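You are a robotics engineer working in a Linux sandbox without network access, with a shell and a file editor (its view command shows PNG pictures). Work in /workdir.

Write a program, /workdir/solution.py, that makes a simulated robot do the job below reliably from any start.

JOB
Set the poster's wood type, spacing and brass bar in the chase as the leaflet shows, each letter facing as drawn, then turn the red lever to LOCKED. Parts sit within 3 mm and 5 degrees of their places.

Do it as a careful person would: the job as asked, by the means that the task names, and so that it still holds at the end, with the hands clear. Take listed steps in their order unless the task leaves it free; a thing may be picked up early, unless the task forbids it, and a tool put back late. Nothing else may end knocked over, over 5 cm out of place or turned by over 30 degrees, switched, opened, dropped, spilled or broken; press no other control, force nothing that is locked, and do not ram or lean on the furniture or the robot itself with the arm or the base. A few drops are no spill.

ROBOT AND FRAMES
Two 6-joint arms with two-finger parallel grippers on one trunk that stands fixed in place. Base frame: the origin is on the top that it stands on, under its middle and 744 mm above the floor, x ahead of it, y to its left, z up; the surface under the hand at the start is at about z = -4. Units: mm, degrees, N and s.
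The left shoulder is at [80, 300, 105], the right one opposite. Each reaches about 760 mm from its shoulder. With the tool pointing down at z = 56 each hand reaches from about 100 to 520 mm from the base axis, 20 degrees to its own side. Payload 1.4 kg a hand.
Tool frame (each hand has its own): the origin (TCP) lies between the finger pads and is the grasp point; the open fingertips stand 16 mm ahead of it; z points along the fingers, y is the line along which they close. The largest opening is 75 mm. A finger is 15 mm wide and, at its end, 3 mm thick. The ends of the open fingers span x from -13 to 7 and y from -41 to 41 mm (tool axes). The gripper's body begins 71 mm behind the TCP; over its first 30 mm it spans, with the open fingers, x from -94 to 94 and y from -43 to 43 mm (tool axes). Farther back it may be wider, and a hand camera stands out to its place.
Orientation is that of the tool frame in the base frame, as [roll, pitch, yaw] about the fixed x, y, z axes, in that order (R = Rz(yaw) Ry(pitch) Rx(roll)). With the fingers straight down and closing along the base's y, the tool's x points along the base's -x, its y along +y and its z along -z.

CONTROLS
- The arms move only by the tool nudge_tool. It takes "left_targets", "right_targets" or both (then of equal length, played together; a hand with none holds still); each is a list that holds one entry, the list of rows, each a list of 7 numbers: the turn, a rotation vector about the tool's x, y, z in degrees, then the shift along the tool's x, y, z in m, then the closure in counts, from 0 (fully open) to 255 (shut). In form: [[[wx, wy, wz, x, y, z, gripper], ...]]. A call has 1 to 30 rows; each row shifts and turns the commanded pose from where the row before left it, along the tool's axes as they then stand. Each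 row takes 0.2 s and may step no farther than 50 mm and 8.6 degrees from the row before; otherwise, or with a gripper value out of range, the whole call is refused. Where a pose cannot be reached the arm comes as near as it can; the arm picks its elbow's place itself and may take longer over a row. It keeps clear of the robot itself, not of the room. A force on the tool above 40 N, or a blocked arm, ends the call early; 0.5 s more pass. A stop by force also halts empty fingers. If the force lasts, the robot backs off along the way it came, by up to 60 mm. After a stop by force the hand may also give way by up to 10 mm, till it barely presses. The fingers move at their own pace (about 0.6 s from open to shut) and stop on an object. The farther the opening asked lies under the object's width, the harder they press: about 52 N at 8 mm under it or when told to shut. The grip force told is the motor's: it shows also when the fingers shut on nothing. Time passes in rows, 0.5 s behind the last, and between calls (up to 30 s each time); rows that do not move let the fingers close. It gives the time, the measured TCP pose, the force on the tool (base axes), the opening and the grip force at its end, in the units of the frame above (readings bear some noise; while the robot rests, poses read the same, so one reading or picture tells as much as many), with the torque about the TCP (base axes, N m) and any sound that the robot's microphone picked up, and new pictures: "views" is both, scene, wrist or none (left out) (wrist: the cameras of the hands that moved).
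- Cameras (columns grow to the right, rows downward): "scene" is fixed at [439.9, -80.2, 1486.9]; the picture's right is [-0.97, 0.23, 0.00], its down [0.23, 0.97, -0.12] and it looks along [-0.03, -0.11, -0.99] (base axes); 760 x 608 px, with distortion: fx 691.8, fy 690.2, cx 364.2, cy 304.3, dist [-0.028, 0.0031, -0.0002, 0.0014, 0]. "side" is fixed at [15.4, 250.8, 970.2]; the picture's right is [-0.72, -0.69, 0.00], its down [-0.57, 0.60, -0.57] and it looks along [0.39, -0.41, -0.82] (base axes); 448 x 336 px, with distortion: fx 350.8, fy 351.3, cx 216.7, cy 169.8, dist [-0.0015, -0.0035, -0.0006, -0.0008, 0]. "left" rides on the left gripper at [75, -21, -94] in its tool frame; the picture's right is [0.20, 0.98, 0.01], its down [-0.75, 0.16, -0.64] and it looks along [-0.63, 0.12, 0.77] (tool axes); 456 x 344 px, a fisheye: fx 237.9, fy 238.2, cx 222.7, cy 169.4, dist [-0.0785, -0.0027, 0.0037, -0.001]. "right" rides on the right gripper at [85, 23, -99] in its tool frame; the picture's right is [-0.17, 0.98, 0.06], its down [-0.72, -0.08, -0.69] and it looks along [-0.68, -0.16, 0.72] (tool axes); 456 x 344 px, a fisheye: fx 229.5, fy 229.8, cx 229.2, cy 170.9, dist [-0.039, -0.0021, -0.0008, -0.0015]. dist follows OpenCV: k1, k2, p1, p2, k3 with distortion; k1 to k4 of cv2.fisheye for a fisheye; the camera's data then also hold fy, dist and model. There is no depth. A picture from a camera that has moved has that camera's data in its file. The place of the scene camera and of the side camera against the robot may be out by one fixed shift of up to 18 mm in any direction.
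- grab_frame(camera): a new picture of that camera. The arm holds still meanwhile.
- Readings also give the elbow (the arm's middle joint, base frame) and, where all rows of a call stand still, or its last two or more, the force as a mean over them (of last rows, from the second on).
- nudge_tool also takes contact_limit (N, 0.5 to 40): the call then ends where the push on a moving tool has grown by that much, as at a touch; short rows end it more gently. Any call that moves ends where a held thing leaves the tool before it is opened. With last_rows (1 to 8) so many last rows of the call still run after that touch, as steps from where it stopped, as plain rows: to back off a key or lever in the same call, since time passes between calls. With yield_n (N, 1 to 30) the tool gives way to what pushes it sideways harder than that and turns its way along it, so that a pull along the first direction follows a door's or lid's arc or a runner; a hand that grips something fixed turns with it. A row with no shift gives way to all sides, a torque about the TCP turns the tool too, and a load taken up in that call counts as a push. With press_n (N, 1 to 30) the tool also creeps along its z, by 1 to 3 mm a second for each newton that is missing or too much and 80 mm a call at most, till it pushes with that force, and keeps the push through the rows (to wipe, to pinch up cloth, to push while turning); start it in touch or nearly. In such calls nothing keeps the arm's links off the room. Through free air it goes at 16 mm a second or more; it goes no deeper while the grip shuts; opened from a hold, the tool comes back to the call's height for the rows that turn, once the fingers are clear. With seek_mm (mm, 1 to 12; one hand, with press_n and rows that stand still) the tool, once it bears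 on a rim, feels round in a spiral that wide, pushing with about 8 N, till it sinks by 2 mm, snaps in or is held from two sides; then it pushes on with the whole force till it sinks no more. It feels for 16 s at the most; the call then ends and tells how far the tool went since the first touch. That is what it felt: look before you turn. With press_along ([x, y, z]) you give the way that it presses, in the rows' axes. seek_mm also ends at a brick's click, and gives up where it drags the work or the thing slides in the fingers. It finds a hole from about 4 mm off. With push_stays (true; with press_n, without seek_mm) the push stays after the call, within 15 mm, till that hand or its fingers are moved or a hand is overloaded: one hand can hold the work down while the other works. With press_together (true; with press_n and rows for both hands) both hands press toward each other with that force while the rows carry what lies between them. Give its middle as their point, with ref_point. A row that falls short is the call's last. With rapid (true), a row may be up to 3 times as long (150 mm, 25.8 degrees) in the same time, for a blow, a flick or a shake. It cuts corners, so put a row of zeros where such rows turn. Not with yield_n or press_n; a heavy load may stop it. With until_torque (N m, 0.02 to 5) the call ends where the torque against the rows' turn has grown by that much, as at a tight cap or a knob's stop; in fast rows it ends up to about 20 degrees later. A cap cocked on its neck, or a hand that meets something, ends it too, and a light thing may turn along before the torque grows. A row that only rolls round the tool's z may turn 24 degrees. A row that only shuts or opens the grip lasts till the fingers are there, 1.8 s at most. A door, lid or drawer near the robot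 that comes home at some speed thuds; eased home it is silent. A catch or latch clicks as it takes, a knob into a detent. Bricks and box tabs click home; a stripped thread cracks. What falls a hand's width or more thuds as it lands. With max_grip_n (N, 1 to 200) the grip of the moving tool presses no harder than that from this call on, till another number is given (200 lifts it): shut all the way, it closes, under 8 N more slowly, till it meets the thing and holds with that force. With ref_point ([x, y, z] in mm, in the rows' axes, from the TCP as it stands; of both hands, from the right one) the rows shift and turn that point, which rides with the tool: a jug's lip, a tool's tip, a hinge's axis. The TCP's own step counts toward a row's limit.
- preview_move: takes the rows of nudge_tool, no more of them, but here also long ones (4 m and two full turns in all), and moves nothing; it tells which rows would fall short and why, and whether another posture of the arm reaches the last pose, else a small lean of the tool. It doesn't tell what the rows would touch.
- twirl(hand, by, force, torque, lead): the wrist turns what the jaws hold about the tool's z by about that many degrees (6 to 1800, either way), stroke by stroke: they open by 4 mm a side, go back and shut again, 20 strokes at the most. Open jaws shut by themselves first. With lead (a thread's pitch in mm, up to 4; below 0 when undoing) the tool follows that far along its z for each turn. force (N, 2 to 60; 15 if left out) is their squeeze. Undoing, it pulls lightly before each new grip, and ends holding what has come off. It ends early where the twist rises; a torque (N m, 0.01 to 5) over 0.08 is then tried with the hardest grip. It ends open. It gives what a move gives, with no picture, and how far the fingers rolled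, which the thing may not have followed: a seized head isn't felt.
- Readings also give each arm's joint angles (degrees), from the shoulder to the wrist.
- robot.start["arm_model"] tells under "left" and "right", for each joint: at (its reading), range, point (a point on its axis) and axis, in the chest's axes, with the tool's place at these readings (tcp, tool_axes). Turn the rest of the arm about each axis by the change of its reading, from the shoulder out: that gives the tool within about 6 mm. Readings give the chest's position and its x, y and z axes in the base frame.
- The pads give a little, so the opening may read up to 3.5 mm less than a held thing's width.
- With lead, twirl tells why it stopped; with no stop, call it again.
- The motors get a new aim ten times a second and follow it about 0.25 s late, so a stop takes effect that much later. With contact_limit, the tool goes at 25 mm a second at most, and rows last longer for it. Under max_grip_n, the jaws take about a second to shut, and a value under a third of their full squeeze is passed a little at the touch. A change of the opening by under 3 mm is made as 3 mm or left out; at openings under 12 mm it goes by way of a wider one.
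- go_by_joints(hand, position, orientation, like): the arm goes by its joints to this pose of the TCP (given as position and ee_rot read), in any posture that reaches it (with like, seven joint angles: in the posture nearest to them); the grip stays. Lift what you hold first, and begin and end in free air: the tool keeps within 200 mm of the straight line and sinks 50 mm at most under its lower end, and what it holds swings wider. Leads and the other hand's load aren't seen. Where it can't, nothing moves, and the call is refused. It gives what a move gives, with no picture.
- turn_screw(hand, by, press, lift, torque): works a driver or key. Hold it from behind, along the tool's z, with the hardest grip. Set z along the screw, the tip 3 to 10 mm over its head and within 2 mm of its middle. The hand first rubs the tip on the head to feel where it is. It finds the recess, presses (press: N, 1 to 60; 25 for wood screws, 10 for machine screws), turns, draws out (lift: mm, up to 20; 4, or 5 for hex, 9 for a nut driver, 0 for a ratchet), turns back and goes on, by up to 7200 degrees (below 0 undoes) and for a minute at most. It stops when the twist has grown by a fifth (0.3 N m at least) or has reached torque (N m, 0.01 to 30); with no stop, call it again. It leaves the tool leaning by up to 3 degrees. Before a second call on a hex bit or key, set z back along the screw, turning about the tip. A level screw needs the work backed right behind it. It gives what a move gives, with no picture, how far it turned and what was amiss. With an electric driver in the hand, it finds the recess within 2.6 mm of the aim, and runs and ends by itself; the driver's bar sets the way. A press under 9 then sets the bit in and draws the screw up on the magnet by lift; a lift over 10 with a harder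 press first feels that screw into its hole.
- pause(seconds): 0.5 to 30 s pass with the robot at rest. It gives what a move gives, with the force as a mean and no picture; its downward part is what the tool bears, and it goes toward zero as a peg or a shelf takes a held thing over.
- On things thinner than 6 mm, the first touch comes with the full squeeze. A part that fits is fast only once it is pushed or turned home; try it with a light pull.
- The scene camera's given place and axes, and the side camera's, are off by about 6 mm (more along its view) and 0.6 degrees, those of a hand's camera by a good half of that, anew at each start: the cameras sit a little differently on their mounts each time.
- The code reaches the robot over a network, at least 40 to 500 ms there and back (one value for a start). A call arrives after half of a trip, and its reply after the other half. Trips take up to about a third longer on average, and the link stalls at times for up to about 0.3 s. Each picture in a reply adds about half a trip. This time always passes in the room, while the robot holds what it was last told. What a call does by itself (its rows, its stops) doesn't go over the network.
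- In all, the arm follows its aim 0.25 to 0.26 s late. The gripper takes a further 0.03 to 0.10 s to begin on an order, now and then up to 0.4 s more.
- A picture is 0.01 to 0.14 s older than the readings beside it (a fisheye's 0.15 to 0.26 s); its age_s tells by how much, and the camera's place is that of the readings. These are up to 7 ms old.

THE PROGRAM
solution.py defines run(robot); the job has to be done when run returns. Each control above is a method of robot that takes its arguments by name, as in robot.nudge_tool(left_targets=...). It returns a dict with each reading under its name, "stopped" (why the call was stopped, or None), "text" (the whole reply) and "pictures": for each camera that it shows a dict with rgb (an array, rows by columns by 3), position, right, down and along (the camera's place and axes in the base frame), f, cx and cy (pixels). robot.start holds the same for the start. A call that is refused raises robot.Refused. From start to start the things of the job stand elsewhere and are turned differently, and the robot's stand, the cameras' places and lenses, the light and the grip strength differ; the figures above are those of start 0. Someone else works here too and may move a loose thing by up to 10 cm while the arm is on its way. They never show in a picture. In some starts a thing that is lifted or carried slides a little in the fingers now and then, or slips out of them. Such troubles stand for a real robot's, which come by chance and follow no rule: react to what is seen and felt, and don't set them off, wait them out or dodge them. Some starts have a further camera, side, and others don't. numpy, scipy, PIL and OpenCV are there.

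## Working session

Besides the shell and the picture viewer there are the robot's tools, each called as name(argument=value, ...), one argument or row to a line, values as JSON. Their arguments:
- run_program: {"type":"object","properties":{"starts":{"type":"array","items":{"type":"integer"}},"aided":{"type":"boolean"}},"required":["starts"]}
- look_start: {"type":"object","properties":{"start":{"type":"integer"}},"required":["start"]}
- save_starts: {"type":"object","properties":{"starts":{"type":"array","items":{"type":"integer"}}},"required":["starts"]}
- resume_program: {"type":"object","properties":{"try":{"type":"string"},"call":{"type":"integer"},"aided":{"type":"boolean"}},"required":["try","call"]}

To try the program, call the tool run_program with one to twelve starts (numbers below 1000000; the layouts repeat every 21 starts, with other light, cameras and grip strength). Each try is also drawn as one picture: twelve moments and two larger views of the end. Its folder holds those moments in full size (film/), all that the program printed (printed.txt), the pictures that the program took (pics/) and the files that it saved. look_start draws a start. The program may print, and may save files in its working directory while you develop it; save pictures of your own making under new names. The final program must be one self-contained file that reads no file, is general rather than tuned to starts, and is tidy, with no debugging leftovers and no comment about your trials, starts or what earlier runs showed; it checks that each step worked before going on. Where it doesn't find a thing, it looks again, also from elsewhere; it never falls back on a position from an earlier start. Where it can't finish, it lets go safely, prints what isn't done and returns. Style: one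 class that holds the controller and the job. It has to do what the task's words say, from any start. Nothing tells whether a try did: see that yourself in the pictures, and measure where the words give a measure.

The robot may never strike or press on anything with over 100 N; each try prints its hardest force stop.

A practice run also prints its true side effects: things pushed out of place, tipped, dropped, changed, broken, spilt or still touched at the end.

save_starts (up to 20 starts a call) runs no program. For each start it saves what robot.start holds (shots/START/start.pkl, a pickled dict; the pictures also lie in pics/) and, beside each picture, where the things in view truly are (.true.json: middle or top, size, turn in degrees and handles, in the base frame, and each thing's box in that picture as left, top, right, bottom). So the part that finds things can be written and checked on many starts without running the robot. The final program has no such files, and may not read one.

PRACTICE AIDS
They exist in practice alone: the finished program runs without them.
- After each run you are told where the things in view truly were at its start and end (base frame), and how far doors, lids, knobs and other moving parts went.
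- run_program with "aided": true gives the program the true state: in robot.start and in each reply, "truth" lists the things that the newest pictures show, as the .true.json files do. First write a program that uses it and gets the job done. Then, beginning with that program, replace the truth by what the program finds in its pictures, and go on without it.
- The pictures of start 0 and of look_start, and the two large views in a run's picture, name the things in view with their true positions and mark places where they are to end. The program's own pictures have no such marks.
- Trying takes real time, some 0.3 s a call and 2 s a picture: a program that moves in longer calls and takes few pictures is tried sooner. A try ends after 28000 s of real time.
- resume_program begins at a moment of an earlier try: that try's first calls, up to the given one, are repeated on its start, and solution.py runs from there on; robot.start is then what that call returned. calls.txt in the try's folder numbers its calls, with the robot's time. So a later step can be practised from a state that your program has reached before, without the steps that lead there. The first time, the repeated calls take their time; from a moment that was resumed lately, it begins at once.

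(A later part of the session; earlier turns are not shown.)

run_program(
  starts=[324,325,326,327,328,329,330,331,332,333,334,335],
)

```text
start 324: the program ran to its end; ended at 1421 s after 738 calls; force stops 0; side effects: none; picture: runs/041_start324/film.png
truly, at the start (base frame, mm): poster letter p middle [413.0, -517.0, 6.0], turned 54.0 degrees; poster letter r middle [365.0, -64.0, 6.0], turned 36.0 degrees; poster letter i middle [210.0, 51.0, 6.0], turned -179.0 degrees; poster letter n middle [260.0, -447.0, 6.0], turned 122.0 degrees; poster letter t middle [415.0, -602.0, 6.0], turned 113.0 degrees; narrow spacing block middle [471.0, -353.0, 2.0], turned 0.0 degrees; reglet strip middle [345.0, 60.0, 2.0], turned -37.0 degrees; poster letter f middle [353.0, -376.0, 6.0], turned -1.0 degrees; poster letter a middle [332.0, 173.0, 6.0], turned -4.0 degrees; poster letter i middle [158.0, -271.0, 6.0], turned -71.0 degrees; poster letter r middle [247.0, -50.0, 6.0], turned 105.0 degrees; wide spacing block middle [339.0, -493.0, 2.0], turned -81.0 degrees; reglet strip middle [309.0, -683.0, 2.0], turned -84.0 degrees; poster letter m middle [179.0, -607.0, 6.0], turned -42.0 degrees; poster letter a middle [115.0, 22.0, 6.0], turned 99.0 degrees; poster letter y middle [85.0, -555.0, 6.0], turned 136.0 degrees
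truly, at the end (base frame, mm): poster letter p middle [442.0, -283.0, 11.0], turned -85.0 degrees; poster letter r middle [440.0, -253.0, 11.0], turned -85.0 degrees; poster letter i middle [381.0, -234.0, 11.0], turned 95.0 degrees; poster letter n middle [435.0, -205.0, 11.0], turned 95.0 degrees; poster letter t middle [433.0, -174.0, 11.0], turned -85.0 degrees; narrow spacing block middle [431.0, -150.0, 7.0], turned -85.0 degrees; reglet strip middle [408.0, -222.0, 7.0], turned 95.0 degrees; poster letter f middle [386.0, -290.0, 11.0], turned -85.0 degrees; poster letter a middle [325.0, -245.0, 11.0], turned -85.0 degrees; poster letter i middle [438.0, -230.0, 11.0], turned 95.0 degrees; poster letter r middle [379.0, -211.0, 11.0], turned -85.0 degrees; wide spacing block middle [376.0, -171.0, 7.0], turned 95.0 degrees; reglet strip middle [352.0, -227.0, 7.0], turned 95.0 degrees; poster letter m middle [329.0, -285.0, 11.0], turned -85.0 degrees; poster letter a middle [383.0, -260.0, 11.0], turned -85.0 degrees; poster letter y middle [322.0, -212.0, 11.0], turned -85.0 degrees

start 325: the program ran to its end; ended at 3608 s after 2627 calls; force stops 0; side effects: none; picture: runs/041_start325/film.png
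truly, at the start (base frame, mm): poster letter p middle [325.0, -252.0, 5.0], turned -179.0 degrees; poster letter r middle [392.0, 475.0, 5.0], turned -51.0 degrees; poster letter i middle [391.0, -55.0, 5.0], turned 111.0 degrees; poster letter n middle [143.0, 276.0, 5.0], turned -123.0 degrees; poster letter t middle [270.0, 500.0, 5.0], turned -144.0 degrees; narrow spacing block middle [320.0, -40.0, 1.0], turned -180.0 degrees; reglet strip middle [197.0, -91.0, 1.0], turned 114.0 degrees; poster letter f middle [461.0, 586.0, 5.0], turned -49.0 degrees; poster letter a middle [373.0, -121.0, 5.0], turned -163.0 degrees; poster letter i middle [494.0, 324.0, 5.0], turned -3.0 degrees; poster letter r middle [296.0, 378.0, 5.0], turned -140.0 degrees; wide spacing block middle [432.0, 62.0, 1.0], turned 141.0 degrees; reglet strip middle [85.0, 100.0, 1.0], turned 1.0 degrees; poster letter m middle [138.0, -130.0, 5.0], turned 138.0 degrees; poster letter a middle [366.0, 397.0, 5.0], turned 106.0 degrees; poster letter y middle [79.0, -76.0, 5.0], turned -27.0 degrees
truly, at the end (base frame, mm): poster letter p middle [405.0, 144.0, 10.0], turned -95.0 degrees; poster letter r middle [407.0, 173.0, 10.0], turned -95.0 degrees; poster letter i middle [409.0, 196.0, 10.0], turned -95.0 degrees; poster letter n middle [411.0, 220.0, 10.0], turned 85.0 degrees; poster letter t middle [414.0, 251.0, 10.0], turned -95.0 degrees; narrow spacing block middle [416.0, 274.0, 6.0], turned 85.0 degrees; reglet strip middle [197.0, -91.0, 1.0], turned 114.0 degrees; poster letter f middle [336.0, 147.0, 10.0], turned -95.0 degrees; poster letter a middle [373.0, -121.0, 5.0], turned -163.0 degrees; poster letter i middle [494.0, 324.0, 5.0], turned -3.0 degrees;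 poster letter r middle [296.0, 378.0, 5.0], turned -140.0 degrees; wide spacing block middle [432.0, 62.0, 1.0], turned 141.0 degrees; reglet strip middle [382.0, 209.0, 6.0], turned -95.0 degrees; poster letter m middle [138.0, -130.0, 5.0], turned 138.0 degrees; poster letter a middle [339.0, 177.0, 10.0], turned -95.0 degrees; poster letter y middle [79.0, -76.0, 5.0], turned -27.0 degrees
Stopped: the I is not where it was. Not set: F, A, I, R, wide, reglet, 9, narrow, Y, A, M, bar. The lever is not locked.

start 326: the program ran to its end; ended at 1587 s after 942 calls; force stops 0; side effects: none; picture: runs/041_start326/film.png
truly, at the start (base frame, mm): poster letter p middle [490.0, -31.0, 9.0], turned 9.0 degrees; poster letter r middle [135.0, -70.0, 9.0], turned -79.0 degrees; poster letter i middle [281.0, 319.0, 9.0], turned -166.0 degrees; poster letter n middle [305.0, -423.0, 9.0], turned -41.0 degrees; poster letter t middle [447.0, -276.0, 9.0], turned 57.0 degrees; narrow spacing block middle [219.0, 335.0, 4.0], turned -150.0 degrees; reglet strip middle [469.0, 218.0, 4.0], turned -90.0 degrees; poster letter f middle [295.0, 93.0, 9.0], turned 44.0 degrees; poster letter a middle [370.0, 222.0, 9.0], turned -14.0 degrees; poster letter i middle [137.0, 262.0, 9.0], turned -151.0 degrees; poster letter r middle [409.0, 271.0, 9.0], turned 87.0 degrees; wide spacing block middle [184.0, 134.0, 4.0], turned -126.0 degrees; reglet strip middle [139.0, -568.0, 4.0], turned -12.0 degrees; poster letter m middle [192.0, -331.0, 9.0], turned 153.0 degrees; poster letter a middle [380.0, -231.0, 9.0], turned -27.0 degrees; poster letter y middle [271.0, -249.0, 9.0], turned -29.0 degrees
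truly, at the end (base frame, mm): poster letter p middle [408.0, -147.0, 14.0], turned -95.0 degrees; poster letter r middle [411.0, -118.0, 14.0], turned -95.0 degrees; poster letter i middle [357.0, -88.0, 14.0], turned 85.0 degrees; poster letter n middle [415.0, -70.0, 14.0], turned 85.0 degrees; poster letter t middle [418.0, -38.0, 14.0], turned -95.0 degrees; narrow spacing block middle [421.0, -14.0, 10.0], turned 85.0 degrees; reglet strip middle [386.0, -81.0, 10.0], turned 85.0 degrees; poster letter f middle [352.0, -143.0, 14.0], turned -95.0 degrees; poster letter a middle [300.0, -90.0, 14.0], turned -95.0 degrees; poster letter i middle [413.0, -94.0, 14.0], turned 85.0 degrees; poster letter r middle [359.0, -65.0, 14.0], turned -95.0 degrees; wide spacing block middle [363.0, -25.0, 10.0], turned 85.0 degrees; reglet strip middle [330.0, -76.0, 10.0], turned -95.0 degrees; poster letter m middle [297.0, -129.0, 14.0], turned -95.0 degrees; poster letter a middle [355.0, -113.0, 14.0], turned -95.0 degrees; poster letter y middle [303.0, -56.0, 14.0], turned -95.0 degrees

start 327: the program ran to its end; ended at 1274 s after 893 calls; force stops 0; side effects: none; picture: runs/041_start327/film.png
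truly, at the start (base frame, mm): poster letter p middle [216.0, 398.0, 2.0], turned 76.0 degrees; poster letter r middle [80.0, 169.0, 2.0], turned -52.0 degrees; poster letter i middle [314.0, 88.0, 2.0], turned -146.0 degrees; poster letter n middle [148.0, 107.0, 2.0], turned 107.0 degrees; poster letter t middle [194.0, 3.0, 2.0], turned 64.0 degrees; narrow spacing block middle [339.0, 47.0, -2.0], turned 111.0 degrees; reglet strip middle [359.0, -141.0, -2.0], turned -77.0 degrees; poster letter f middle [508.0, -69.0, 2.0], turned 51.0 degrees; poster letter a middle [211.0, -230.0, 2.0], turned -154.0 degrees; poster letter i middle [256.0, 586.0, 2.0], turned -106.0 degrees; poster letter r middle [203.0, -73.0, 2.0], turned -120.0 degrees; wide spacing block middle [433.0, 476.0, -2.0], turned 165.0 degrees; reglet strip middle [432.0, 56.0, -2.0], turned 104.0 degrees; poster letter m middle [130.0, -107.0, 2.0], turned -111.0 degrees; poster letter a middle [297.0, 496.0, 2.0], turned 179.0 degrees; poster letter y middle [221.0, 487.0, 2.0], turned 34.0 degrees
truly, at the end (base frame, mm): poster letter p middle [432.0, 222.0, 6.0], turned -77.0 degrees; poster letter r middle [426.0, 249.0, 6.0], turned -77.0 degrees; poster letter i middle [421.0, 269.0, 6.0], turned 103.0 degrees; poster letter n middle [416.0, 292.0, 6.0], turned -77.0 degrees; poster letter t middle [409.0, 320.0, 6.0], turned -77.0 degrees; narrow spacing block middle [308.0, 294.0, 2.0], turned -77.0 degrees; reglet strip middle [342.0, 262.0, 2.0], turned -77.0 degrees; poster letter f middle [381.0, 208.0, 6.0], turned -77.0 degrees; poster letter a middle [320.0, 241.0, 6.0], turned -77.0 degrees; poster letter i middle [370.0, 258.0, 6.0], turned 103.0 degrees; poster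 letter r middle [365.0, 280.0, 6.0], turned -77.0 degrees; wide spacing block middle [357.0, 315.0, 2.0], turned -77.0 degrees; reglet strip middle [393.0, 272.0, 2.0], turned -77.0 degrees; poster letter m middle [329.0, 205.0, 6.0], turned -77.0 degrees; poster letter a middle [375.0, 235.0, 6.0], turned -77.0 degrees; poster letter y middle [313.0, 272.0, 6.0], turned -77.0 degrees

start 328: the program ran to its end; ended at 1972 s after 1547 calls; force stops 0; side effects: none; picture: runs/041_start328/film.png
truly, at the start (base frame, mm): poster letter p middle [75.0, 158.0, 6.0], turned -150.0 degrees; poster letter r middle [115.0, 75.0, 6.0], turned 57.0 degrees; poster letter i middle [220.0, -140.0, 6.0], turned 14.0 degrees; poster letter n middle [347.0, -358.0, 6.0], turned -66.0 degrees; poster letter t middle [369.0, 167.0, 6.0], turned 104.0 degrees; narrow spacing block middle [60.0, -151.0, 2.0], turned 116.0 degrees; reglet strip middle [418.0, 258.0, 2.0], turned -87.0 degrees; poster letter f middle [324.0, 306.0, 6.0], turned 175.0 degrees; poster letter a middle [477.0, 162.0, 6.0], turned 88.0 degrees; poster letter i middle [376.0, 234.0, 6.0], turned -156.0 degrees; poster letter r middle [414.0, -270.0, 6.0], turned 171.0 degrees; wide spacing block middle [193.0, 181.0, 2.0], turned -16.0 degrees; reglet strip middle [371.0, -152.0, 2.0], turned -98.0 degrees; poster letter m middle [302.0, -111.0, 6.0], turned -136.0 degrees; poster letter a middle [149.0, -38.0, 6.0], turned 12.0 degrees; poster letter y middle [376.0, 419.0, 6.0], turned -50.0 degrees
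truly, at the end (base frame, mm): poster letter p middle [419.0, -27.0, 11.0], turned -88.0 degrees; poster letter r middle [418.0, 1.0, 11.0], turned -88.0 degrees; poster letter i middle [417.0, 23.0, 11.0], turned -88.0 degrees; poster letter n middle [416.0, 47.0, 11.0], turned 92.0 degrees; poster letter t middle [415.0, 78.0, 11.0], turned -88.0 degrees; narrow spacing block middle [306.0, 72.0, 7.0], turned 92.0 degrees; reglet strip middle [334.0, 31.0, 7.0], turned 92.0 degrees; poster letter f middle [364.0, -32.0, 11.0], turned -88.0 degrees; poster letter a middle [308.0, 14.0, 11.0], turned -88.0 degrees; poster letter i middle [362.0, 23.0, 11.0], turned 92.0 degrees; poster letter r middle [361.0, 45.0, 11.0], turned -88.0 degrees; wide spacing block middle [360.0, 84.0, 7.0], turned -88.0 degrees; reglet strip middle [389.0, 33.0, 7.0], turned -88.0 degrees; poster letter m middle [309.0, -24.0, 11.0], turned -88.0 degrees; poster letter a middle [363.0, -2.0, 11.0], turned -88.0 degrees; poster letter y middle [306.0, 47.0, 11.0], turned -88.0 degrees

start 329: the program ran to its end; ended at 1616 s after 999 calls; force stops 0; side effects: none; picture: runs/041_start329/film.png
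truly, at the start (base frame, mm): poster letter p middle [300.0, -453.0, 11.0], turned 38.0 degrees; poster letter r middle [205.0, 267.0, 11.0], turned 1.0 degrees; poster letter i middle [489.0, 141.0, 11.0], turned 109.0 degrees; poster letter n middle [86.0, -43.0, 11.0], turned -173.0 degrees; poster letter t middle [137.0, 36.0, 11.0], turned -128.0 degrees; narrow spacing block middle [403.0, -290.0, 7.0], turned 89.0 degrees; reglet strip middle [165.0, -295.0, 7.0], turned 64.0 degrees; poster letter f middle [303.0, 57.0, 11.0], turned -33.0 degrees; poster letter a middle [212.0, -500.0, 11.0], turned 74.0 degrees; poster letter i middle [120.0, -411.0, 11.0], turned -109.0 degrees; poster letter r middle [78.0, 49.0, 11.0], turned 167.0 degrees; wide spacing block middle [268.0, 165.0, 7.0], turned 95.0 degrees; reglet strip middle [461.0, -272.0, 7.0], turned -104.0 degrees; poster letter m middle [275.0, -272.0, 11.0], turned -92.0 degrees; poster letter a middle [311.0, 322.0, 11.0], turned -172.0 degrees; poster letter y middle [433.0, -492.0, 11.0], turned -135.0 degrees
truly, at the end (base frame, mm): poster letter p middle [413.0, -166.0, 17.0], turned -96.0 degrees; poster letter r middle [362.0, -80.0, 17.0], turned -96.0 degrees; poster letter i middle [418.0, -112.0, 17.0], turned 84.0 degrees; poster letter n middle [420.0, -86.0, 17.0], turned -96.0 degrees; poster letter t middle [424.0, -53.0, 17.0], turned -96.0 degrees; narrow spacing block middle [426.0, -27.0, 12.0], turned 84.0 degrees; reglet strip middle [331.0, -91.0, 12.0], turned -96.0 degrees; poster letter f middle [354.0, -162.0, 17.0], turned -96.0 degrees; poster letter a middle [300.0, -106.0, 17.0], turned -96.0 degrees; poster letter i middle [360.0, -104.0, 17.0], turned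 84.0 degrees; poster letter r middle [416.0, -136.0, 17.0], turned -96.0 degrees; wide spacing block middle [366.0, -39.0, 12.0], turned 84.0 degrees; reglet strip middle [390.0, -97.0, 12.0], turned -96.0 degrees; poster letter m middle [296.0, -147.0, 17.0], turned -96.0 degrees; poster letter a middle [357.0, -131.0, 17.0], turned -96.0 degrees; poster letter y middle [304.0, -71.0, 17.0], turned -96.0 degrees

start 330: the program ran to its end; ended at 2536 s after 1755 calls; force stops 0; side effects: none; picture: runs/041_start330/film.png
truly, at the start (base frame, mm): poster letter p middle [489.0, -165.0, 4.0], turned -9.0 degrees; poster letter r middle [143.0, 56.0, 4.0], turned 100.0 degrees; poster letter i middle [263.0, -102.0, 4.0], turned 68.0 degrees; poster letter n middle [89.0, -160.0, 4.0], turned -64.0 degrees; poster letter t middle [80.0, -55.0, 4.0], turned -173.0 degrees; narrow spacing block middle [268.0, -198.0, 0.0], turned -147.0 degrees; reglet strip middle [406.0, 347.0, 0.0], turned -122.0 degrees; poster letter f middle [189.0, 165.0, 4.0], turned -78.0 degrees; poster letter a middle [168.0, 431.0, 4.0], turned -164.0 degrees; poster letter i middle [158.0, -253.0, 4.0], turned -177.0 degrees; poster letter r middle [482.0, 275.0, 4.0], turned 111.0 degrees; wide spacing block middle [412.0, 254.0, 0.0], turned 82.0 degrees; reglet strip middle [431.0, -215.0, 0.0], turned -90.0 degrees; poster letter m middle [350.0, -317.0, 4.0], turned 0.0 degrees; poster letter a middle [321.0, 307.0, 4.0], turned 6.0 degrees; poster letter y middle [222.0, 369.0, 4.0], turned -66.0 degrees
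truly, at the end (base frame, mm): poster letter p middle [426.0, -37.0, 10.0], turned -91.0 degrees; poster letter r middle [427.0, -5.0, 10.0], turned -91.0 degrees; poster letter i middle [427.0, 18.0, 10.0], turned 89.0 degrees; poster letter n middle [428.0, 44.0, 10.0], turned 89.0 degrees; poster letter t middle [428.0, 76.0, 10.0], turned -91.0 degrees; narrow spacing block middle [313.0, 75.0, 5.0], turned -91.0 degrees; reglet strip middle [341.0, 30.0, 5.0], turned 89.0 degrees; poster letter f middle [369.0, -37.0, 10.0], turned -91.0 degrees; poster letter a middle [312.0, 15.0, 10.0], turned -91.0 degrees; poster letter i middle [370.0, 20.0, 10.0], turned 89.0 degrees; poster letter r middle [370.0, 44.0, 10.0], turned -91.0 degrees; wide spacing block middle [371.0, 85.0, 5.0], turned -91.0 degrees; reglet strip middle [399.0, 30.0, 5.0], turned -91.0 degrees; poster letter m middle [311.0, -25.0, 10.0], turned -91.0 degrees; poster letter a middle [369.0, -6.0, 10.0], turned -91.0 degrees; poster letter y middle [312.0, 50.0, 10.0], turned -91.0 degrees

start 331: the program ran to its end; ended at 1517 s after 957 calls; force stops 0; side effects: none; picture: runs/041_start331/film.png
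truly, at the start (base frame, mm): poster letter p middle [388.0, -132.0, 7.0], turned 174.0 degrees; poster letter r middle [250.0, 49.0, 7.0], turned -14.0 degrees; poster letter i middle [100.0, 546.0, 7.0], turned 158.0 degrees; poster letter n middle [444.0, 474.0, 7.0], turned -148.0 degrees; poster letter t middle [128.0, 228.0, 7.0], turned -116.0 degrees; narrow spacing block middle [356.0, 410.0, 2.0], turned 53.0 degrees; reglet strip middle [168.0, 431.0, 2.0], turned -36.0 degrees; poster letter f middle [338.0, 610.0, 7.0], turned 154.0 degrees; poster letter a middle [126.0, 36.0, 7.0], turned -73.0 degrees; poster letter i middle [237.0, 514.0, 7.0], turned -176.0 degrees; poster letter r middle [171.0, -176.0, 7.0], turned -118.0 degrees; wide spacing block middle [323.0, 58.0, 2.0], turned 127.0 degrees; reglet strip middle [345.0, -190.0, 2.0], turned 107.0 degrees; poster letter m middle [105.0, 153.0, 7.0], turned 165.0 degrees; poster letter a middle [354.0, -70.0, 7.0], turned -156.0 degrees; poster letter y middle [307.0, 536.0, 7.0], turned 42.0 degrees
truly, at the end (base frame, mm): poster letter p middle [414.0, 170.0, 12.0], turned -89.0 degrees; poster letter r middle [413.0, 200.0, 12.0], turned -89.0 degrees; poster letter i middle [354.0, 224.0, 12.0], turned -89.0 degrees; poster letter n middle [413.0, 250.0, 12.0], turned 91.0 degrees; poster letter t middle [412.0, 282.0, 12.0], turned -89.0 degrees; narrow spacing block middle [412.0, 307.0, 8.0], turned -89.0 degrees; reglet strip middle [384.0, 234.0, 8.0], turned 91.0 degrees; poster letter f middle [355.0, 166.0, 12.0], turned -89.0 degrees; poster letter a middle [355.0, 198.0, 12.0], turned -89.0 degrees; poster letter i middle [413.0, 224.0, 12.0], turned 91.0 degrees;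 poster letter r middle [354.0, 248.0, 12.0], turned -89.0 degrees; wide spacing block middle [353.0, 290.0, 8.0], turned -89.0 degrees; reglet strip middle [325.0, 234.0, 8.0], turned -89.0 degrees; poster letter m middle [297.0, 176.0, 12.0], turned -89.0 degrees; poster letter a middle [296.0, 217.0, 12.0], turned -89.0 degrees; poster letter y middle [296.0, 252.0, 12.0], turned -89.0 degrees

start 332: the program ran to its end; ended at 1476 s after 964 calls; force stops 0; side effects: none; picture: runs/041_start332/film.png
truly, at the start (base frame, mm): poster letter p middle [168.0, -657.0, 2.0], turned -105.0 degrees; poster letter r middle [221.0, -524.0, 2.0], turned 84.0 degrees; poster letter i middle [119.0, -454.0, 2.0], turned 81.0 degrees; poster letter n middle [230.0, -648.0, 2.0], turned -89.0 degrees; poster letter t middle [60.0, 83.0, 2.0], turned 50.0 degrees; narrow spacing block middle [167.0, -182.0, -2.0], turned -162.0 degrees; reglet strip middle [352.0, -361.0, -2.0], turned 1.0 degrees; poster letter f middle [307.0, -522.0, 2.0], turned -162.0 degrees; poster letter a middle [180.0, -98.0, 2.0], turned 124.0 degrees; poster letter i middle [136.0, 31.0, 2.0], turned 88.0 degrees; poster letter r middle [351.0, -705.0, 2.0], turned 50.0 degrees; wide spacing block middle [158.0, -272.0, -2.0], turned 162.0 degrees; reglet strip middle [420.0, -548.0, -2.0], turned -117.0 degrees; poster letter m middle [359.0, 77.0, 2.0], turned -82.0 degrees; poster letter a middle [211.0, -443.0, 2.0], turned -143.0 degrees; poster letter y middle [270.0, 12.0, 2.0], turned 174.0 degrees
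truly, at the end (base frame, mm): poster letter p middle [417.0, -283.0, 6.0], turned -87.0 degrees; poster letter r middle [362.0, -216.0, 6.0], turned -87.0 degrees; poster letter i middle [363.0, -237.0, 6.0], turned -87.0 degrees; poster letter n middle [413.0, -212.0, 6.0], turned 93.0 degrees; poster letter t middle [411.0, -183.0, 6.0], turned -87.0 degrees; narrow spacing block middle [410.0, -162.0, 2.0], turned 93.0 degrees; reglet strip middle [388.0, -226.0, 2.0], turned 93.0 degrees; poster letter f middle [366.0, -287.0, 6.0], turned -87.0 degrees; poster letter a middle [364.0, -260.0, 6.0], turned -87.0 degrees; poster letter i middle [414.0, -235.0, 6.0], turned -87.0 degrees; poster letter r middle [415.0, -256.0, 6.0], turned -87.0 degrees; wide spacing block middle [360.0, -180.0, 2.0], turned -87.0 degrees; reglet strip middle [337.0, -229.0, 2.0], turned 93.0 degrees; poster letter m middle [314.0, -282.0, 6.0], turned -87.0 degrees; poster letter a middle [312.0, -246.0, 6.0], turned -87.0 degrees; poster letter y middle [310.0, -215.0, 6.0], turned -87.0 degrees

start 333: the program ran to its end; ended at 1558 s after 885 calls; force stops 0; side effects: none; picture: runs/041_start333/film.png
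truly, at the start (base frame, mm): poster letter p middle [203.0, -135.0, 4.0], turned -23.0 degrees; poster letter r middle [69.0, 99.0, 4.0], turned -26.0 degrees; poster letter i middle [171.0, 336.0, 4.0], turned 39.0 degrees; poster letter n middle [330.0, 326.0, 4.0], turned -70.0 degrees; poster letter t middle [230.0, -55.0, 4.0], turned 64.0 degrees; narrow spacing block middle [362.0, 230.0, 0.0], turned 132.0 degrees; reglet strip middle [420.0, 366.0, 0.0], turned 92.0 degrees; poster letter f middle [368.0, 487.0, 4.0], turned -43.0 degrees; poster letter a middle [311.0, 249.0, 4.0], turned 107.0 degrees; poster letter i middle [80.0, -70.0, 4.0], turned 84.0 degrees; poster letter r middle [337.0, -98.0, 4.0], turned 106.0 degrees; wide spacing block middle [261.0, -229.0, 0.0], turned 38.0 degrees; reglet strip middle [226.0, -381.0, 0.0], turned -178.0 degrees; poster letter m middle [237.0, 351.0, 4.0], turned 88.0 degrees; poster letter a middle [195.0, -206.0, 4.0], turned -23.0 degrees; poster letter y middle [127.0, 149.0, 4.0], turned -74.0 degrees
truly, at the end (base frame, mm): poster letter p middle [387.0, 31.0, 9.0], turned -93.0 degrees; poster letter r middle [338.0, 106.0, 9.0], turned -93.0 degrees; poster letter i middle [390.0, 80.0, 9.0], turned -93.0 degrees; poster letter n middle [391.0, 104.0, 9.0], turned 87.0 degrees; poster letter t middle [392.0, 133.0, 9.0], turned -93.0 degrees; narrow spacing block middle [394.0, 156.0, 5.0], turned -93.0 degrees; reglet strip middle [364.0, 92.0, 5.0], turned -93.0 degrees; poster letter f middle [334.0, 31.0, 9.0], turned -93.0 degrees; poster letter a middle [335.0, 59.0, 9.0], turned -93.0 degrees; poster letter i middle [336.0, 84.0, 9.0], turned 87.0 degrees; poster letter r middle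 [388.0, 59.0, 9.0], turned -93.0 degrees; wide spacing block middle [340.0, 143.0, 5.0], turned 87.0 degrees; reglet strip middle [310.0, 95.0, 5.0], turned -93.0 degrees; poster letter m middle [281.0, 42.0, 9.0], turned -93.0 degrees; poster letter a middle [283.0, 80.0, 9.0], turned -93.0 degrees; poster letter y middle [284.0, 113.0, 9.0], turned -93.0 degrees

start 334: the program ran to its end; ended at 1751 s after 1153 calls; force stops 0; side effects: none; picture: runs/041_start334/film.png
truly, at the start (base frame, mm): poster letter p middle [309.0, 335.0, 5.0], turned -122.0 degrees; poster letter r middle [311.0, -427.0, 5.0], turned -146.0 degrees; poster letter i middle [150.0, -54.0, 5.0], turned 93.0 degrees; poster letter n middle [436.0, 275.0, 5.0], turned 125.0 degrees; poster letter t middle [491.0, -256.0, 5.0], turned -127.0 degrees; narrow spacing block middle [421.0, -145.0, 1.0], turned -108.0 degrees; reglet strip middle [399.0, 387.0, 1.0], turned 178.0 degrees; poster letter f middle [254.0, -314.0, 5.0], turned 92.0 degrees; poster letter a middle [289.0, -112.0, 5.0], turned -64.0 degrees; poster letter i middle [231.0, 378.0, 5.0], turned -115.0 degrees; poster letter r middle [347.0, 193.0, 5.0], turned 10.0 degrees; wide spacing block middle [159.0, 24.0, 1.0], turned -86.0 degrees; reglet strip middle [361.0, -340.0, 1.0], turned 16.0 degrees; poster letter m middle [355.0, -176.0, 5.0], turned 56.0 degrees; poster letter a middle [86.0, -140.0, 5.0], turned 104.0 degrees; poster letter y middle [201.0, -370.0, 5.0], turned 7.0 degrees
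truly, at the end (base frame, mm): poster letter p middle [436.0, -25.0, 10.0], turned -86.0 degrees; poster letter r middle [381.0, 42.0, 10.0], turned -86.0 degrees; poster letter i middle [433.0, 23.0, 10.0], turned 94.0 degrees; poster letter n middle [432.0, 46.0, 10.0], turned 94.0 degrees; poster letter t middle [430.0, 74.0, 10.0], turned -86.0 degrees; narrow spacing block middle [428.0, 96.0, 6.0], turned 94.0 degrees; reglet strip middle [407.0, 32.0, 6.0], turned 94.0 degrees; poster letter f middle [385.0, -30.0, 10.0], turned -86.0 degrees; poster letter a middle [383.0, -2.0, 10.0], turned -86.0 degrees; poster letter i middle [382.0, 21.0, 10.0], turned 94.0 degrees; poster letter r middle [435.0, 2.0, 10.0], turned -86.0 degrees; wide spacing block middle [378.0, 78.0, 6.0], turned -86.0 degrees; reglet strip middle [356.0, 28.0, 6.0], turned 94.0 degrees; poster letter m middle [334.0, -24.0, 10.0], turned -86.0 degrees; poster letter a middle [331.0, 11.0, 10.0], turned -86.0 degrees; poster letter y middle [329.0, 42.0, 10.0], turned -86.0 degrees

start 335: the program ran to its end; ended at 1613 s after 954 calls; force stops 0; side effects: none; picture: runs/041_start335/film.png
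truly, at the start (base frame, mm): poster letter p middle [239.0, 31.0, 10.0], turned 129.0 degrees; poster letter r middle [143.0, 380.0, 10.0], turned -155.0 degrees; poster letter i middle [139.0, 445.0, 10.0], turned -170.0 degrees; poster letter n middle [292.0, 73.0, 10.0], turned -115.0 degrees; poster letter t middle [447.0, -173.0, 10.0], turned -140.0 degrees; narrow spacing block middle [389.0, 458.0, 6.0], turned -15.0 degrees; reglet strip middle [318.0, 390.0, 6.0], turned 155.0 degrees; poster letter f middle [307.0, 601.0, 10.0], turned 36.0 degrees; poster letter a middle [52.0, 103.0, 10.0], turned 48.0 degrees; poster letter i middle [230.0, -244.0, 10.0], turned 38.0 degrees; poster letter r middle [373.0, 566.0, 10.0], turned -133.0 degrees; wide spacing block middle [-9.0, -108.0, 6.0], turned -2.0 degrees; reglet strip middle [220.0, -172.0, 6.0], turned -25.0 degrees; poster letter m middle [223.0, -55.0, 10.0], turned -97.0 degrees; poster letter a middle [230.0, 532.0, 10.0], turned 94.0 degrees; poster letter y middle [461.0, 453.0, 10.0], turned 156.0 degrees
truly, at the end (base frame, mm): poster letter p middle [418.0, 144.0, 15.0], turned -95.0 degrees; poster letter r middle [421.0, 175.0, 15.0], turned -95.0 degrees; poster letter i middle [424.0, 199.0, 15.0], turned 85.0 degrees; poster letter n middle [426.0, 224.0, 15.0], turned 85.0 degrees; poster letter t middle [429.0, 257.0, 15.0], turned -95.0 degrees; narrow spacing block middle [431.0, 282.0, 11.0], turned 85.0 degrees; reglet strip middle [395.0, 213.0, 11.0], turned -95.0 degrees; poster letter f middle [360.0, 148.0, 15.0], turned -95.0 degrees; poster letter a middle [363.0, 179.0, 15.0], turned -95.0 degrees; poster letter i middle [365.0, 206.0, 15.0], turned -95.0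 degrees; poster letter r middle [367.0, 230.0, 15.0], turned -95.0 degrees; wide spacing block middle [371.0, 271.0, 11.0], turned -95.0 degrees; reglet strip middle [337.0, 218.0, 11.0], turned 85.0 degrees; poster letter m middle [302.0, 162.0, 15.0], turned -95.0 degrees; poster letter a middle [306.0, 203.0, 15.0], turned -95.0 degrees; poster letter y middle [309.0, 240.0, 15.0], turned -95.0 degrees
```

View /workdir/runs/041_start325/film.png

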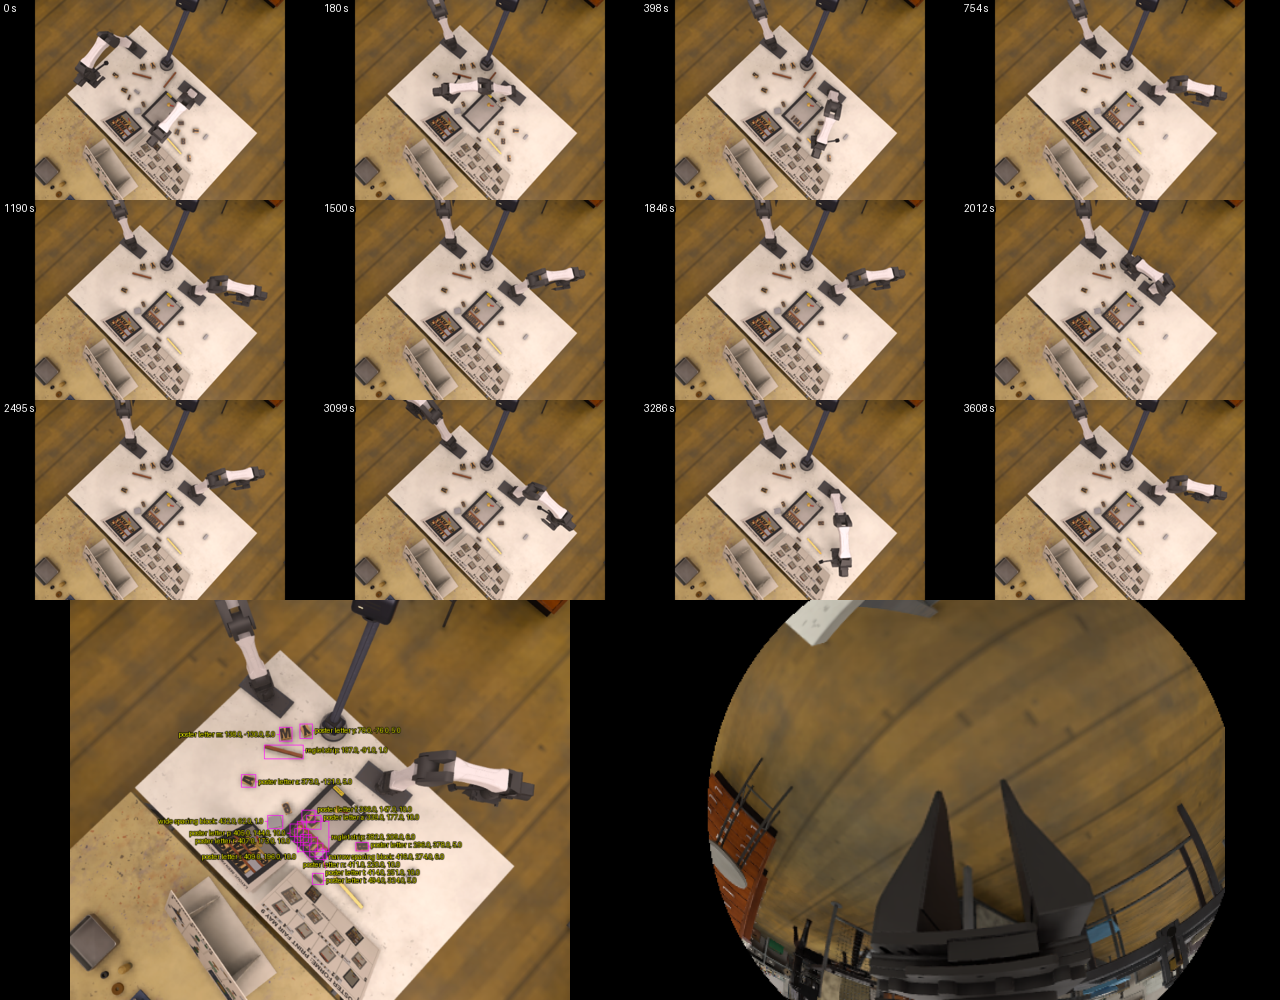

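```bash
cd /workdir; ls runs/041_start325 runs/041_start325/film; ls runs/041_start325/pics | grep png | tr '\n' ' ' | cut -c1-5000; sed -n '1,5p' runs/041_start325/calls.txt | cut -c1-400
```

```text
runs/041_start325:
calls.txt
film
film.png
pics
printed.txt
solution.py

runs/041_start325/film:
00_0s.png
01_180s.png
02_398s.png
03_754s.png
04_1190s.png
05_1500s.png
06_1846s.png
07_2012s.png
08_2495s.png
09_3099s.png
10_3286s.png
11_3608s.png
000_left.png 000_right.png 000_scene.png 000_side.png 005_scene.png 010_left.png 014_left.png 017_left.png 021_left.png 027_left.png 031_left.png 035_left.png 043_right.png 047_right.png 052_right.png 056_right.png 060_right.png 064_right.png 067_right.png 075_scene.png 080_left.png 085_scene.png 089_left.png 097_left.png 1000_left.png 1003_left.png 1008_left.png 1013_left.png 1016_left.png 101_left.png 1021_left.png 1027_right.png 1031_right.png 1036_left.png 1040_left.png 1044_left.png 1048_left.png 1053_right.png 1057_right.png 105_scene.png 1063_left.png 1068_right.png 1071_right.png 1075_right.png 1080_left.png 1083_left.png 1087_left.png 1093_right.png 1099_right.png 109_left.png 1106_left.png 1111_scene.png 1126_right.png 1132_scene.png 1136_left.png 1141_scene.png 1144_left.png 1150_scene.png 1153_left.png 1158_scene.png 1162_left.png 1167_scene.png 1170_left.png 1174_left.png 1177_left.png 1180_left.png 1183_left.png 1186_left.png 1190_left.png 1193_left.png 1196_left.png 1199_left.png 1202_left.png 1206_left.png 1209_left.png 120_left.png 1213_left.png 1218_left.png 1222_left.png 1227_left.png 1233_right.png 1237_right.png 1242_left.png 1246_left.png 1249_left.png 124_left.png 1253_left.png 1258_right.png 1262_right.png 1268_left.png 1274_right.png 1277_right.png 1281_right.png 1286_left.png 1289_left.png 1293_left.png 1298_right.png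 1303_right.png 1310_left.png 1315_scene.png 1319_left.png 132_left.png 140_left.png 1513_left.png 1533_left.png 1558_left.png 1566_left.png 1572_left.png 1583_left.png 1591_left.png 1597_left.png 1603_scene.png 1607_left.png 1613_scene.png 1617_left.png 1622_scene.png 1627_left.png 1631_left.png 1634_left.png 1637_left.png 1640_left.png 1643_left.png 1647_left.png 1651_left.png 1654_left.png 1657_left.png 1660_left.png 1664_left.png 1667_left.png 1671_left.png 1676_left.png 1679_left.png 1684_left.png 1691_right.png 1695_right.png 1700_left.png 1704_left.png 1707_left.png 1711_left.png 1716_right.png 1720_right.png 1726_left.png 1731_right.png 1734_right.png 1738_right.png 1743_left.png 1746_left.png 1750_left.png 1755_right.png 1762_right.png 1769_left.png 1774_scene.png 1778_left.png 181_left.png 185_scene.png 189_left.png 1937_left.png 1967_left.png 198_left.png 202_scene.png 206_left.png 215_left.png 218_left.png 2193_left.png 2199_left.png 2207_left.png 2229_left.png 2236_left.png 2243_left.png 2249_scene.png 224_scene.png 2252_left.png 2257_scene.png 2261_left.png 2266_scene.png 2269_left.png 2273_left.png 2276_left.png 2279_left.png 2282_left.png 2285_left.png 2289_left.png 228_left.png 2292_left.png 2295_left.png 2298_left.png 2301_left.png 2305_left.png 2308_left.png 2312_left.png 2317_left.png 2320_left.png 2325_left.png 2331_right.png 2335_right.png 2340_left.png 2344_left.png 2348_left.png 2352_left.png 2357_right.png 2361_right.png 2367_left.png 236_left.png 2372_right.png 2375_right.png 2379_right.png 2384_left.png 2387_left.png 2391_left.png 2396_right.png 239_left.png 2403_left.png 2408_scene.png 2414_left.png 243_scene.png 247_left.png 2552_left.png 255_left.png 2597_left.png 262_right.png 2674_left.png 267_scene.png 2682_left.png 271_right.png 282_left.png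 286_scene.png 290_left.png 299_left.png 337_left.png 343_left.png 347_scene.png 351_left.png 375_left.png 390_left.png 393_left.png 398_scene.png 402_left.png 410_left.png 414_scene.png 418_left.png 426_left.png 430_left.png 435_scene.png 440_left.png 448_left.png 455_scene.png 460_scene.png 463_left.png 469_scene.png 474_scene.png 479_scene.png 486_right.png 490_right.png 494_right.png 499_left.png 502_left.png 505_left.png 508_left.png 512_left.png 516_left.png 519_left.png 522_left.png 525_left.png 528_left.png 532_left.png 535_left.png 539_left.png 545_left.png 548_left.png 553_left.png 560_right.png 564_right.png 569_left.png 573_left.png 576_left.png 580_left.png 585_right.png 590_right.png 596_left.png 601_right.png 604_right.png 608_right.png 613_left.png 616_left.png 621_left.png 626_right.png 632_right.png 639_left.png 644_scene.png 648_left.png 841_left.png 859_left.png 887_left.png 899_left.png 905_left.png 916_left.png 925_left.png 930_left.png 936_left.png 942_scene.png 946_left.png 952_scene.png 956_left.png 961_scene.png 964_left.png 968_left.png 971_left.png 974_left.png 977_left.png 980_left.png 984_left.png 987_left.png 990_left.png 993_left.png 996_left.png 
1 5.0 s nudge_tool
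2 10.3 s nudge_tool
3 10.5 s grab_frame
4 18.9 s preview_move
5 24.6 s nudge_tool
```

```bash
cd /workdir && python3 - <<'E'
import cv2, numpy as np
d='runs/041_start325/pics/'
names=['463_left','648_left','841_left','859_left','887_left','899_left','946_left','956_left','964_left']
ims=[]
for n in names:
    im=cv2.imread(d+n+'.png'); cv2.putText(im,n,(5,20),0,0.6,(0,255,0),2); ims.append(im)
cv2.imwrite('v/a.png',np.vstack([np.hstack(ims[i:i+3]) for i in (0,3,6)]))
a=[cv2.resize(cv2.imread(d+n+'.png')[230:500,250:520],None,fx=2.4,fy=2.4,interpolation=cv2.INTER_CUBIC) for n in ('075_scene','460_scene')]
cv2.imwrite('v/b.png',np.hstack(a))
E
sed -n '445,470p;640,652p;835,845p' runs/041_start325/calls.txt | tr '\n' ';'; cat t_x.py; ls
```

```text
445 870.8 s preview_move;446 871.0 s preview_move;447 875.5 s nudge_tool;448 876.6 s nudge_tool;449 878.0 s preview_move;450 881.3 s nudge_tool;451 882.4 s nudge_tool;452 883.6 s preview_move;453 889.7 s nudge_tool;454 890.0 s preview_move;455 896.5 s nudge_tool;456 897.6 s nudge_tool;457 898.8 s preview_move;458 900.7 s nudge_tool;459 901.8 s nudge_tool;460 920.7 s preview_move;461 922.6 s nudge_tool;462 923.7 s nudge_tool;463 924.4 s preview_move;464 926.7 s nudge_tool;465 927.8 s nudge_tool;466 930.6 s preview_move;467 932.3 s nudge_tool;468 933.4 s nudge_tool;469 934.0 s preview_move;470 934.2 s preview_move;640 1218.4 s preview_move;641 1218.6 s preview_move;642 1220.1 s nudge_tool;643 1220.3 s preview_move;644 1220.5 s preview_move;645 1220.8 s preview_move;646 1222.3 s nudge_tool;647 1222.5 s preview_move;648 1222.7 s preview_move;649 1222.9 s preview_move;650 1223.1 s preview_move;651 1223.3 s preview_move;652 1224.9 s nudge_tool;835 1338.0 s nudge_tool;836 1338.9 s nudge_tool;837 1340.0 s nudge_tool;838 1342.5 s nudge_tool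;839 1344.5 s nudge_tool;840 1344.7 s preview_move;841 1344.9 s preview_move;842 1345.2 s preview_move;843 1345.5 s preview_move;844 1345.7 s preview_move;845 1346.0 s preview_move;from lib import *
from PIL import Image
import sys
def sceneview(run,i):
    d,_,_=state(run,i); v=d.overhead(rescaled(d.scene,d.scale)); return d,v
ims=[]
if __name__=='__main__':
  for a in sys.argv[1:]:
    if '_' in a: run=a.replace('_','_start'); continue
    i,*xy=map(int,a.split(','))
    if runlog(run)[2][i][1]=='scene':
        d,v=sceneview(run,i); c=pixels(v,np.array([*(xy or (-40,0)),0.])).astype(int); im=cv2.resize(v.rgb.astype(np.uint8)[c[1]-86:c[1]+86,c[0]-114:c[0]+114],None,fx=2,fy=2,interpolation=cv2.INTER_CUBIC)
    else:
        d,arm,v=state(run,i); im=show(v,d.loose,1,False)
    text(im,run[-3:]+':'+str(i),(5,15),(255,0,0)); ims.append(im)
  while len(ims)%3: ims.append(ims[0]*0)
  Image.fromarray(np.vstack([np.hstack(ims[k:k+3]) for k in range(0,len(ims),3)])).save('v/a.png')
__pycache__
a10.py
a11.py
a2.py
a3.py
a5.py
a9.py
b1.py
b10.py
b2.py
b3.py
b4.py
b5.py
b6.py
b7.py
b8.py
b9.py
build.sh
c1.py
c2.py
c3.py
c4.py
c5.py
c6.py
c7.py
c8.py
c9.py
cal4.pkl
chk.py
d1.py
d2.py
d3.py
d4.py
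d5.py
d6.py
d7.py
d8.py
d9.py
det.pkl
dev.py
dr.py
e1.py
e2.py
e3.py
e4.py
e5.py
e6.py
e7.py
ed.py
edge.py
exp_base.py
f1.py
f10.py
f2.py
f3.py
f4.py
f5.py
f6.py
f7.py
f8.py
f9.py
fin.py
g1.py
g2.py
g3.py
g4.py
g5.py
g6.pkl
g6.py
g7.py
g8.py
g9.pkl
g9.py
geo.py
j_drop.py
j_exp.py
j_roll.py
j_slip.py
j_top.py
lev.pkl
lg.sh
lib.py
mkdrops.py
mont.py
near.pkl
old
parts.py
pics
plotstate.py
pv.pkl
runs
scenes.pkl
ser.pkl
shots
sm.py
solution.py
spacer_scenes.pkl
spacer_views.pkl
spacers.pkl
src
start0
surveys.pkl
t_cd.py
t_cd2.py
t_clip.py
t_ev.py
t_f.py
t_i.py
t_i2.py
t_ink.py
t_load.py
t_load2.py
t_load3.py
t_load4.py
t_look.py
t_marg.py
t_meet.py
t_mem.py
t_n.py
t_nov.py
t_p.py
t_pen.py
t_q.py
t_res.py
t_res2.py
t_res3.py
t_rim.py
t_roll.py
t_shed.py
t_st.py
t_sur.py
t_tab.py
t_tum.py
t_two.py
t_x.py
util.py
v
vw.py
x1.py
x2.py
x3.py
x4.py
x5.py
```

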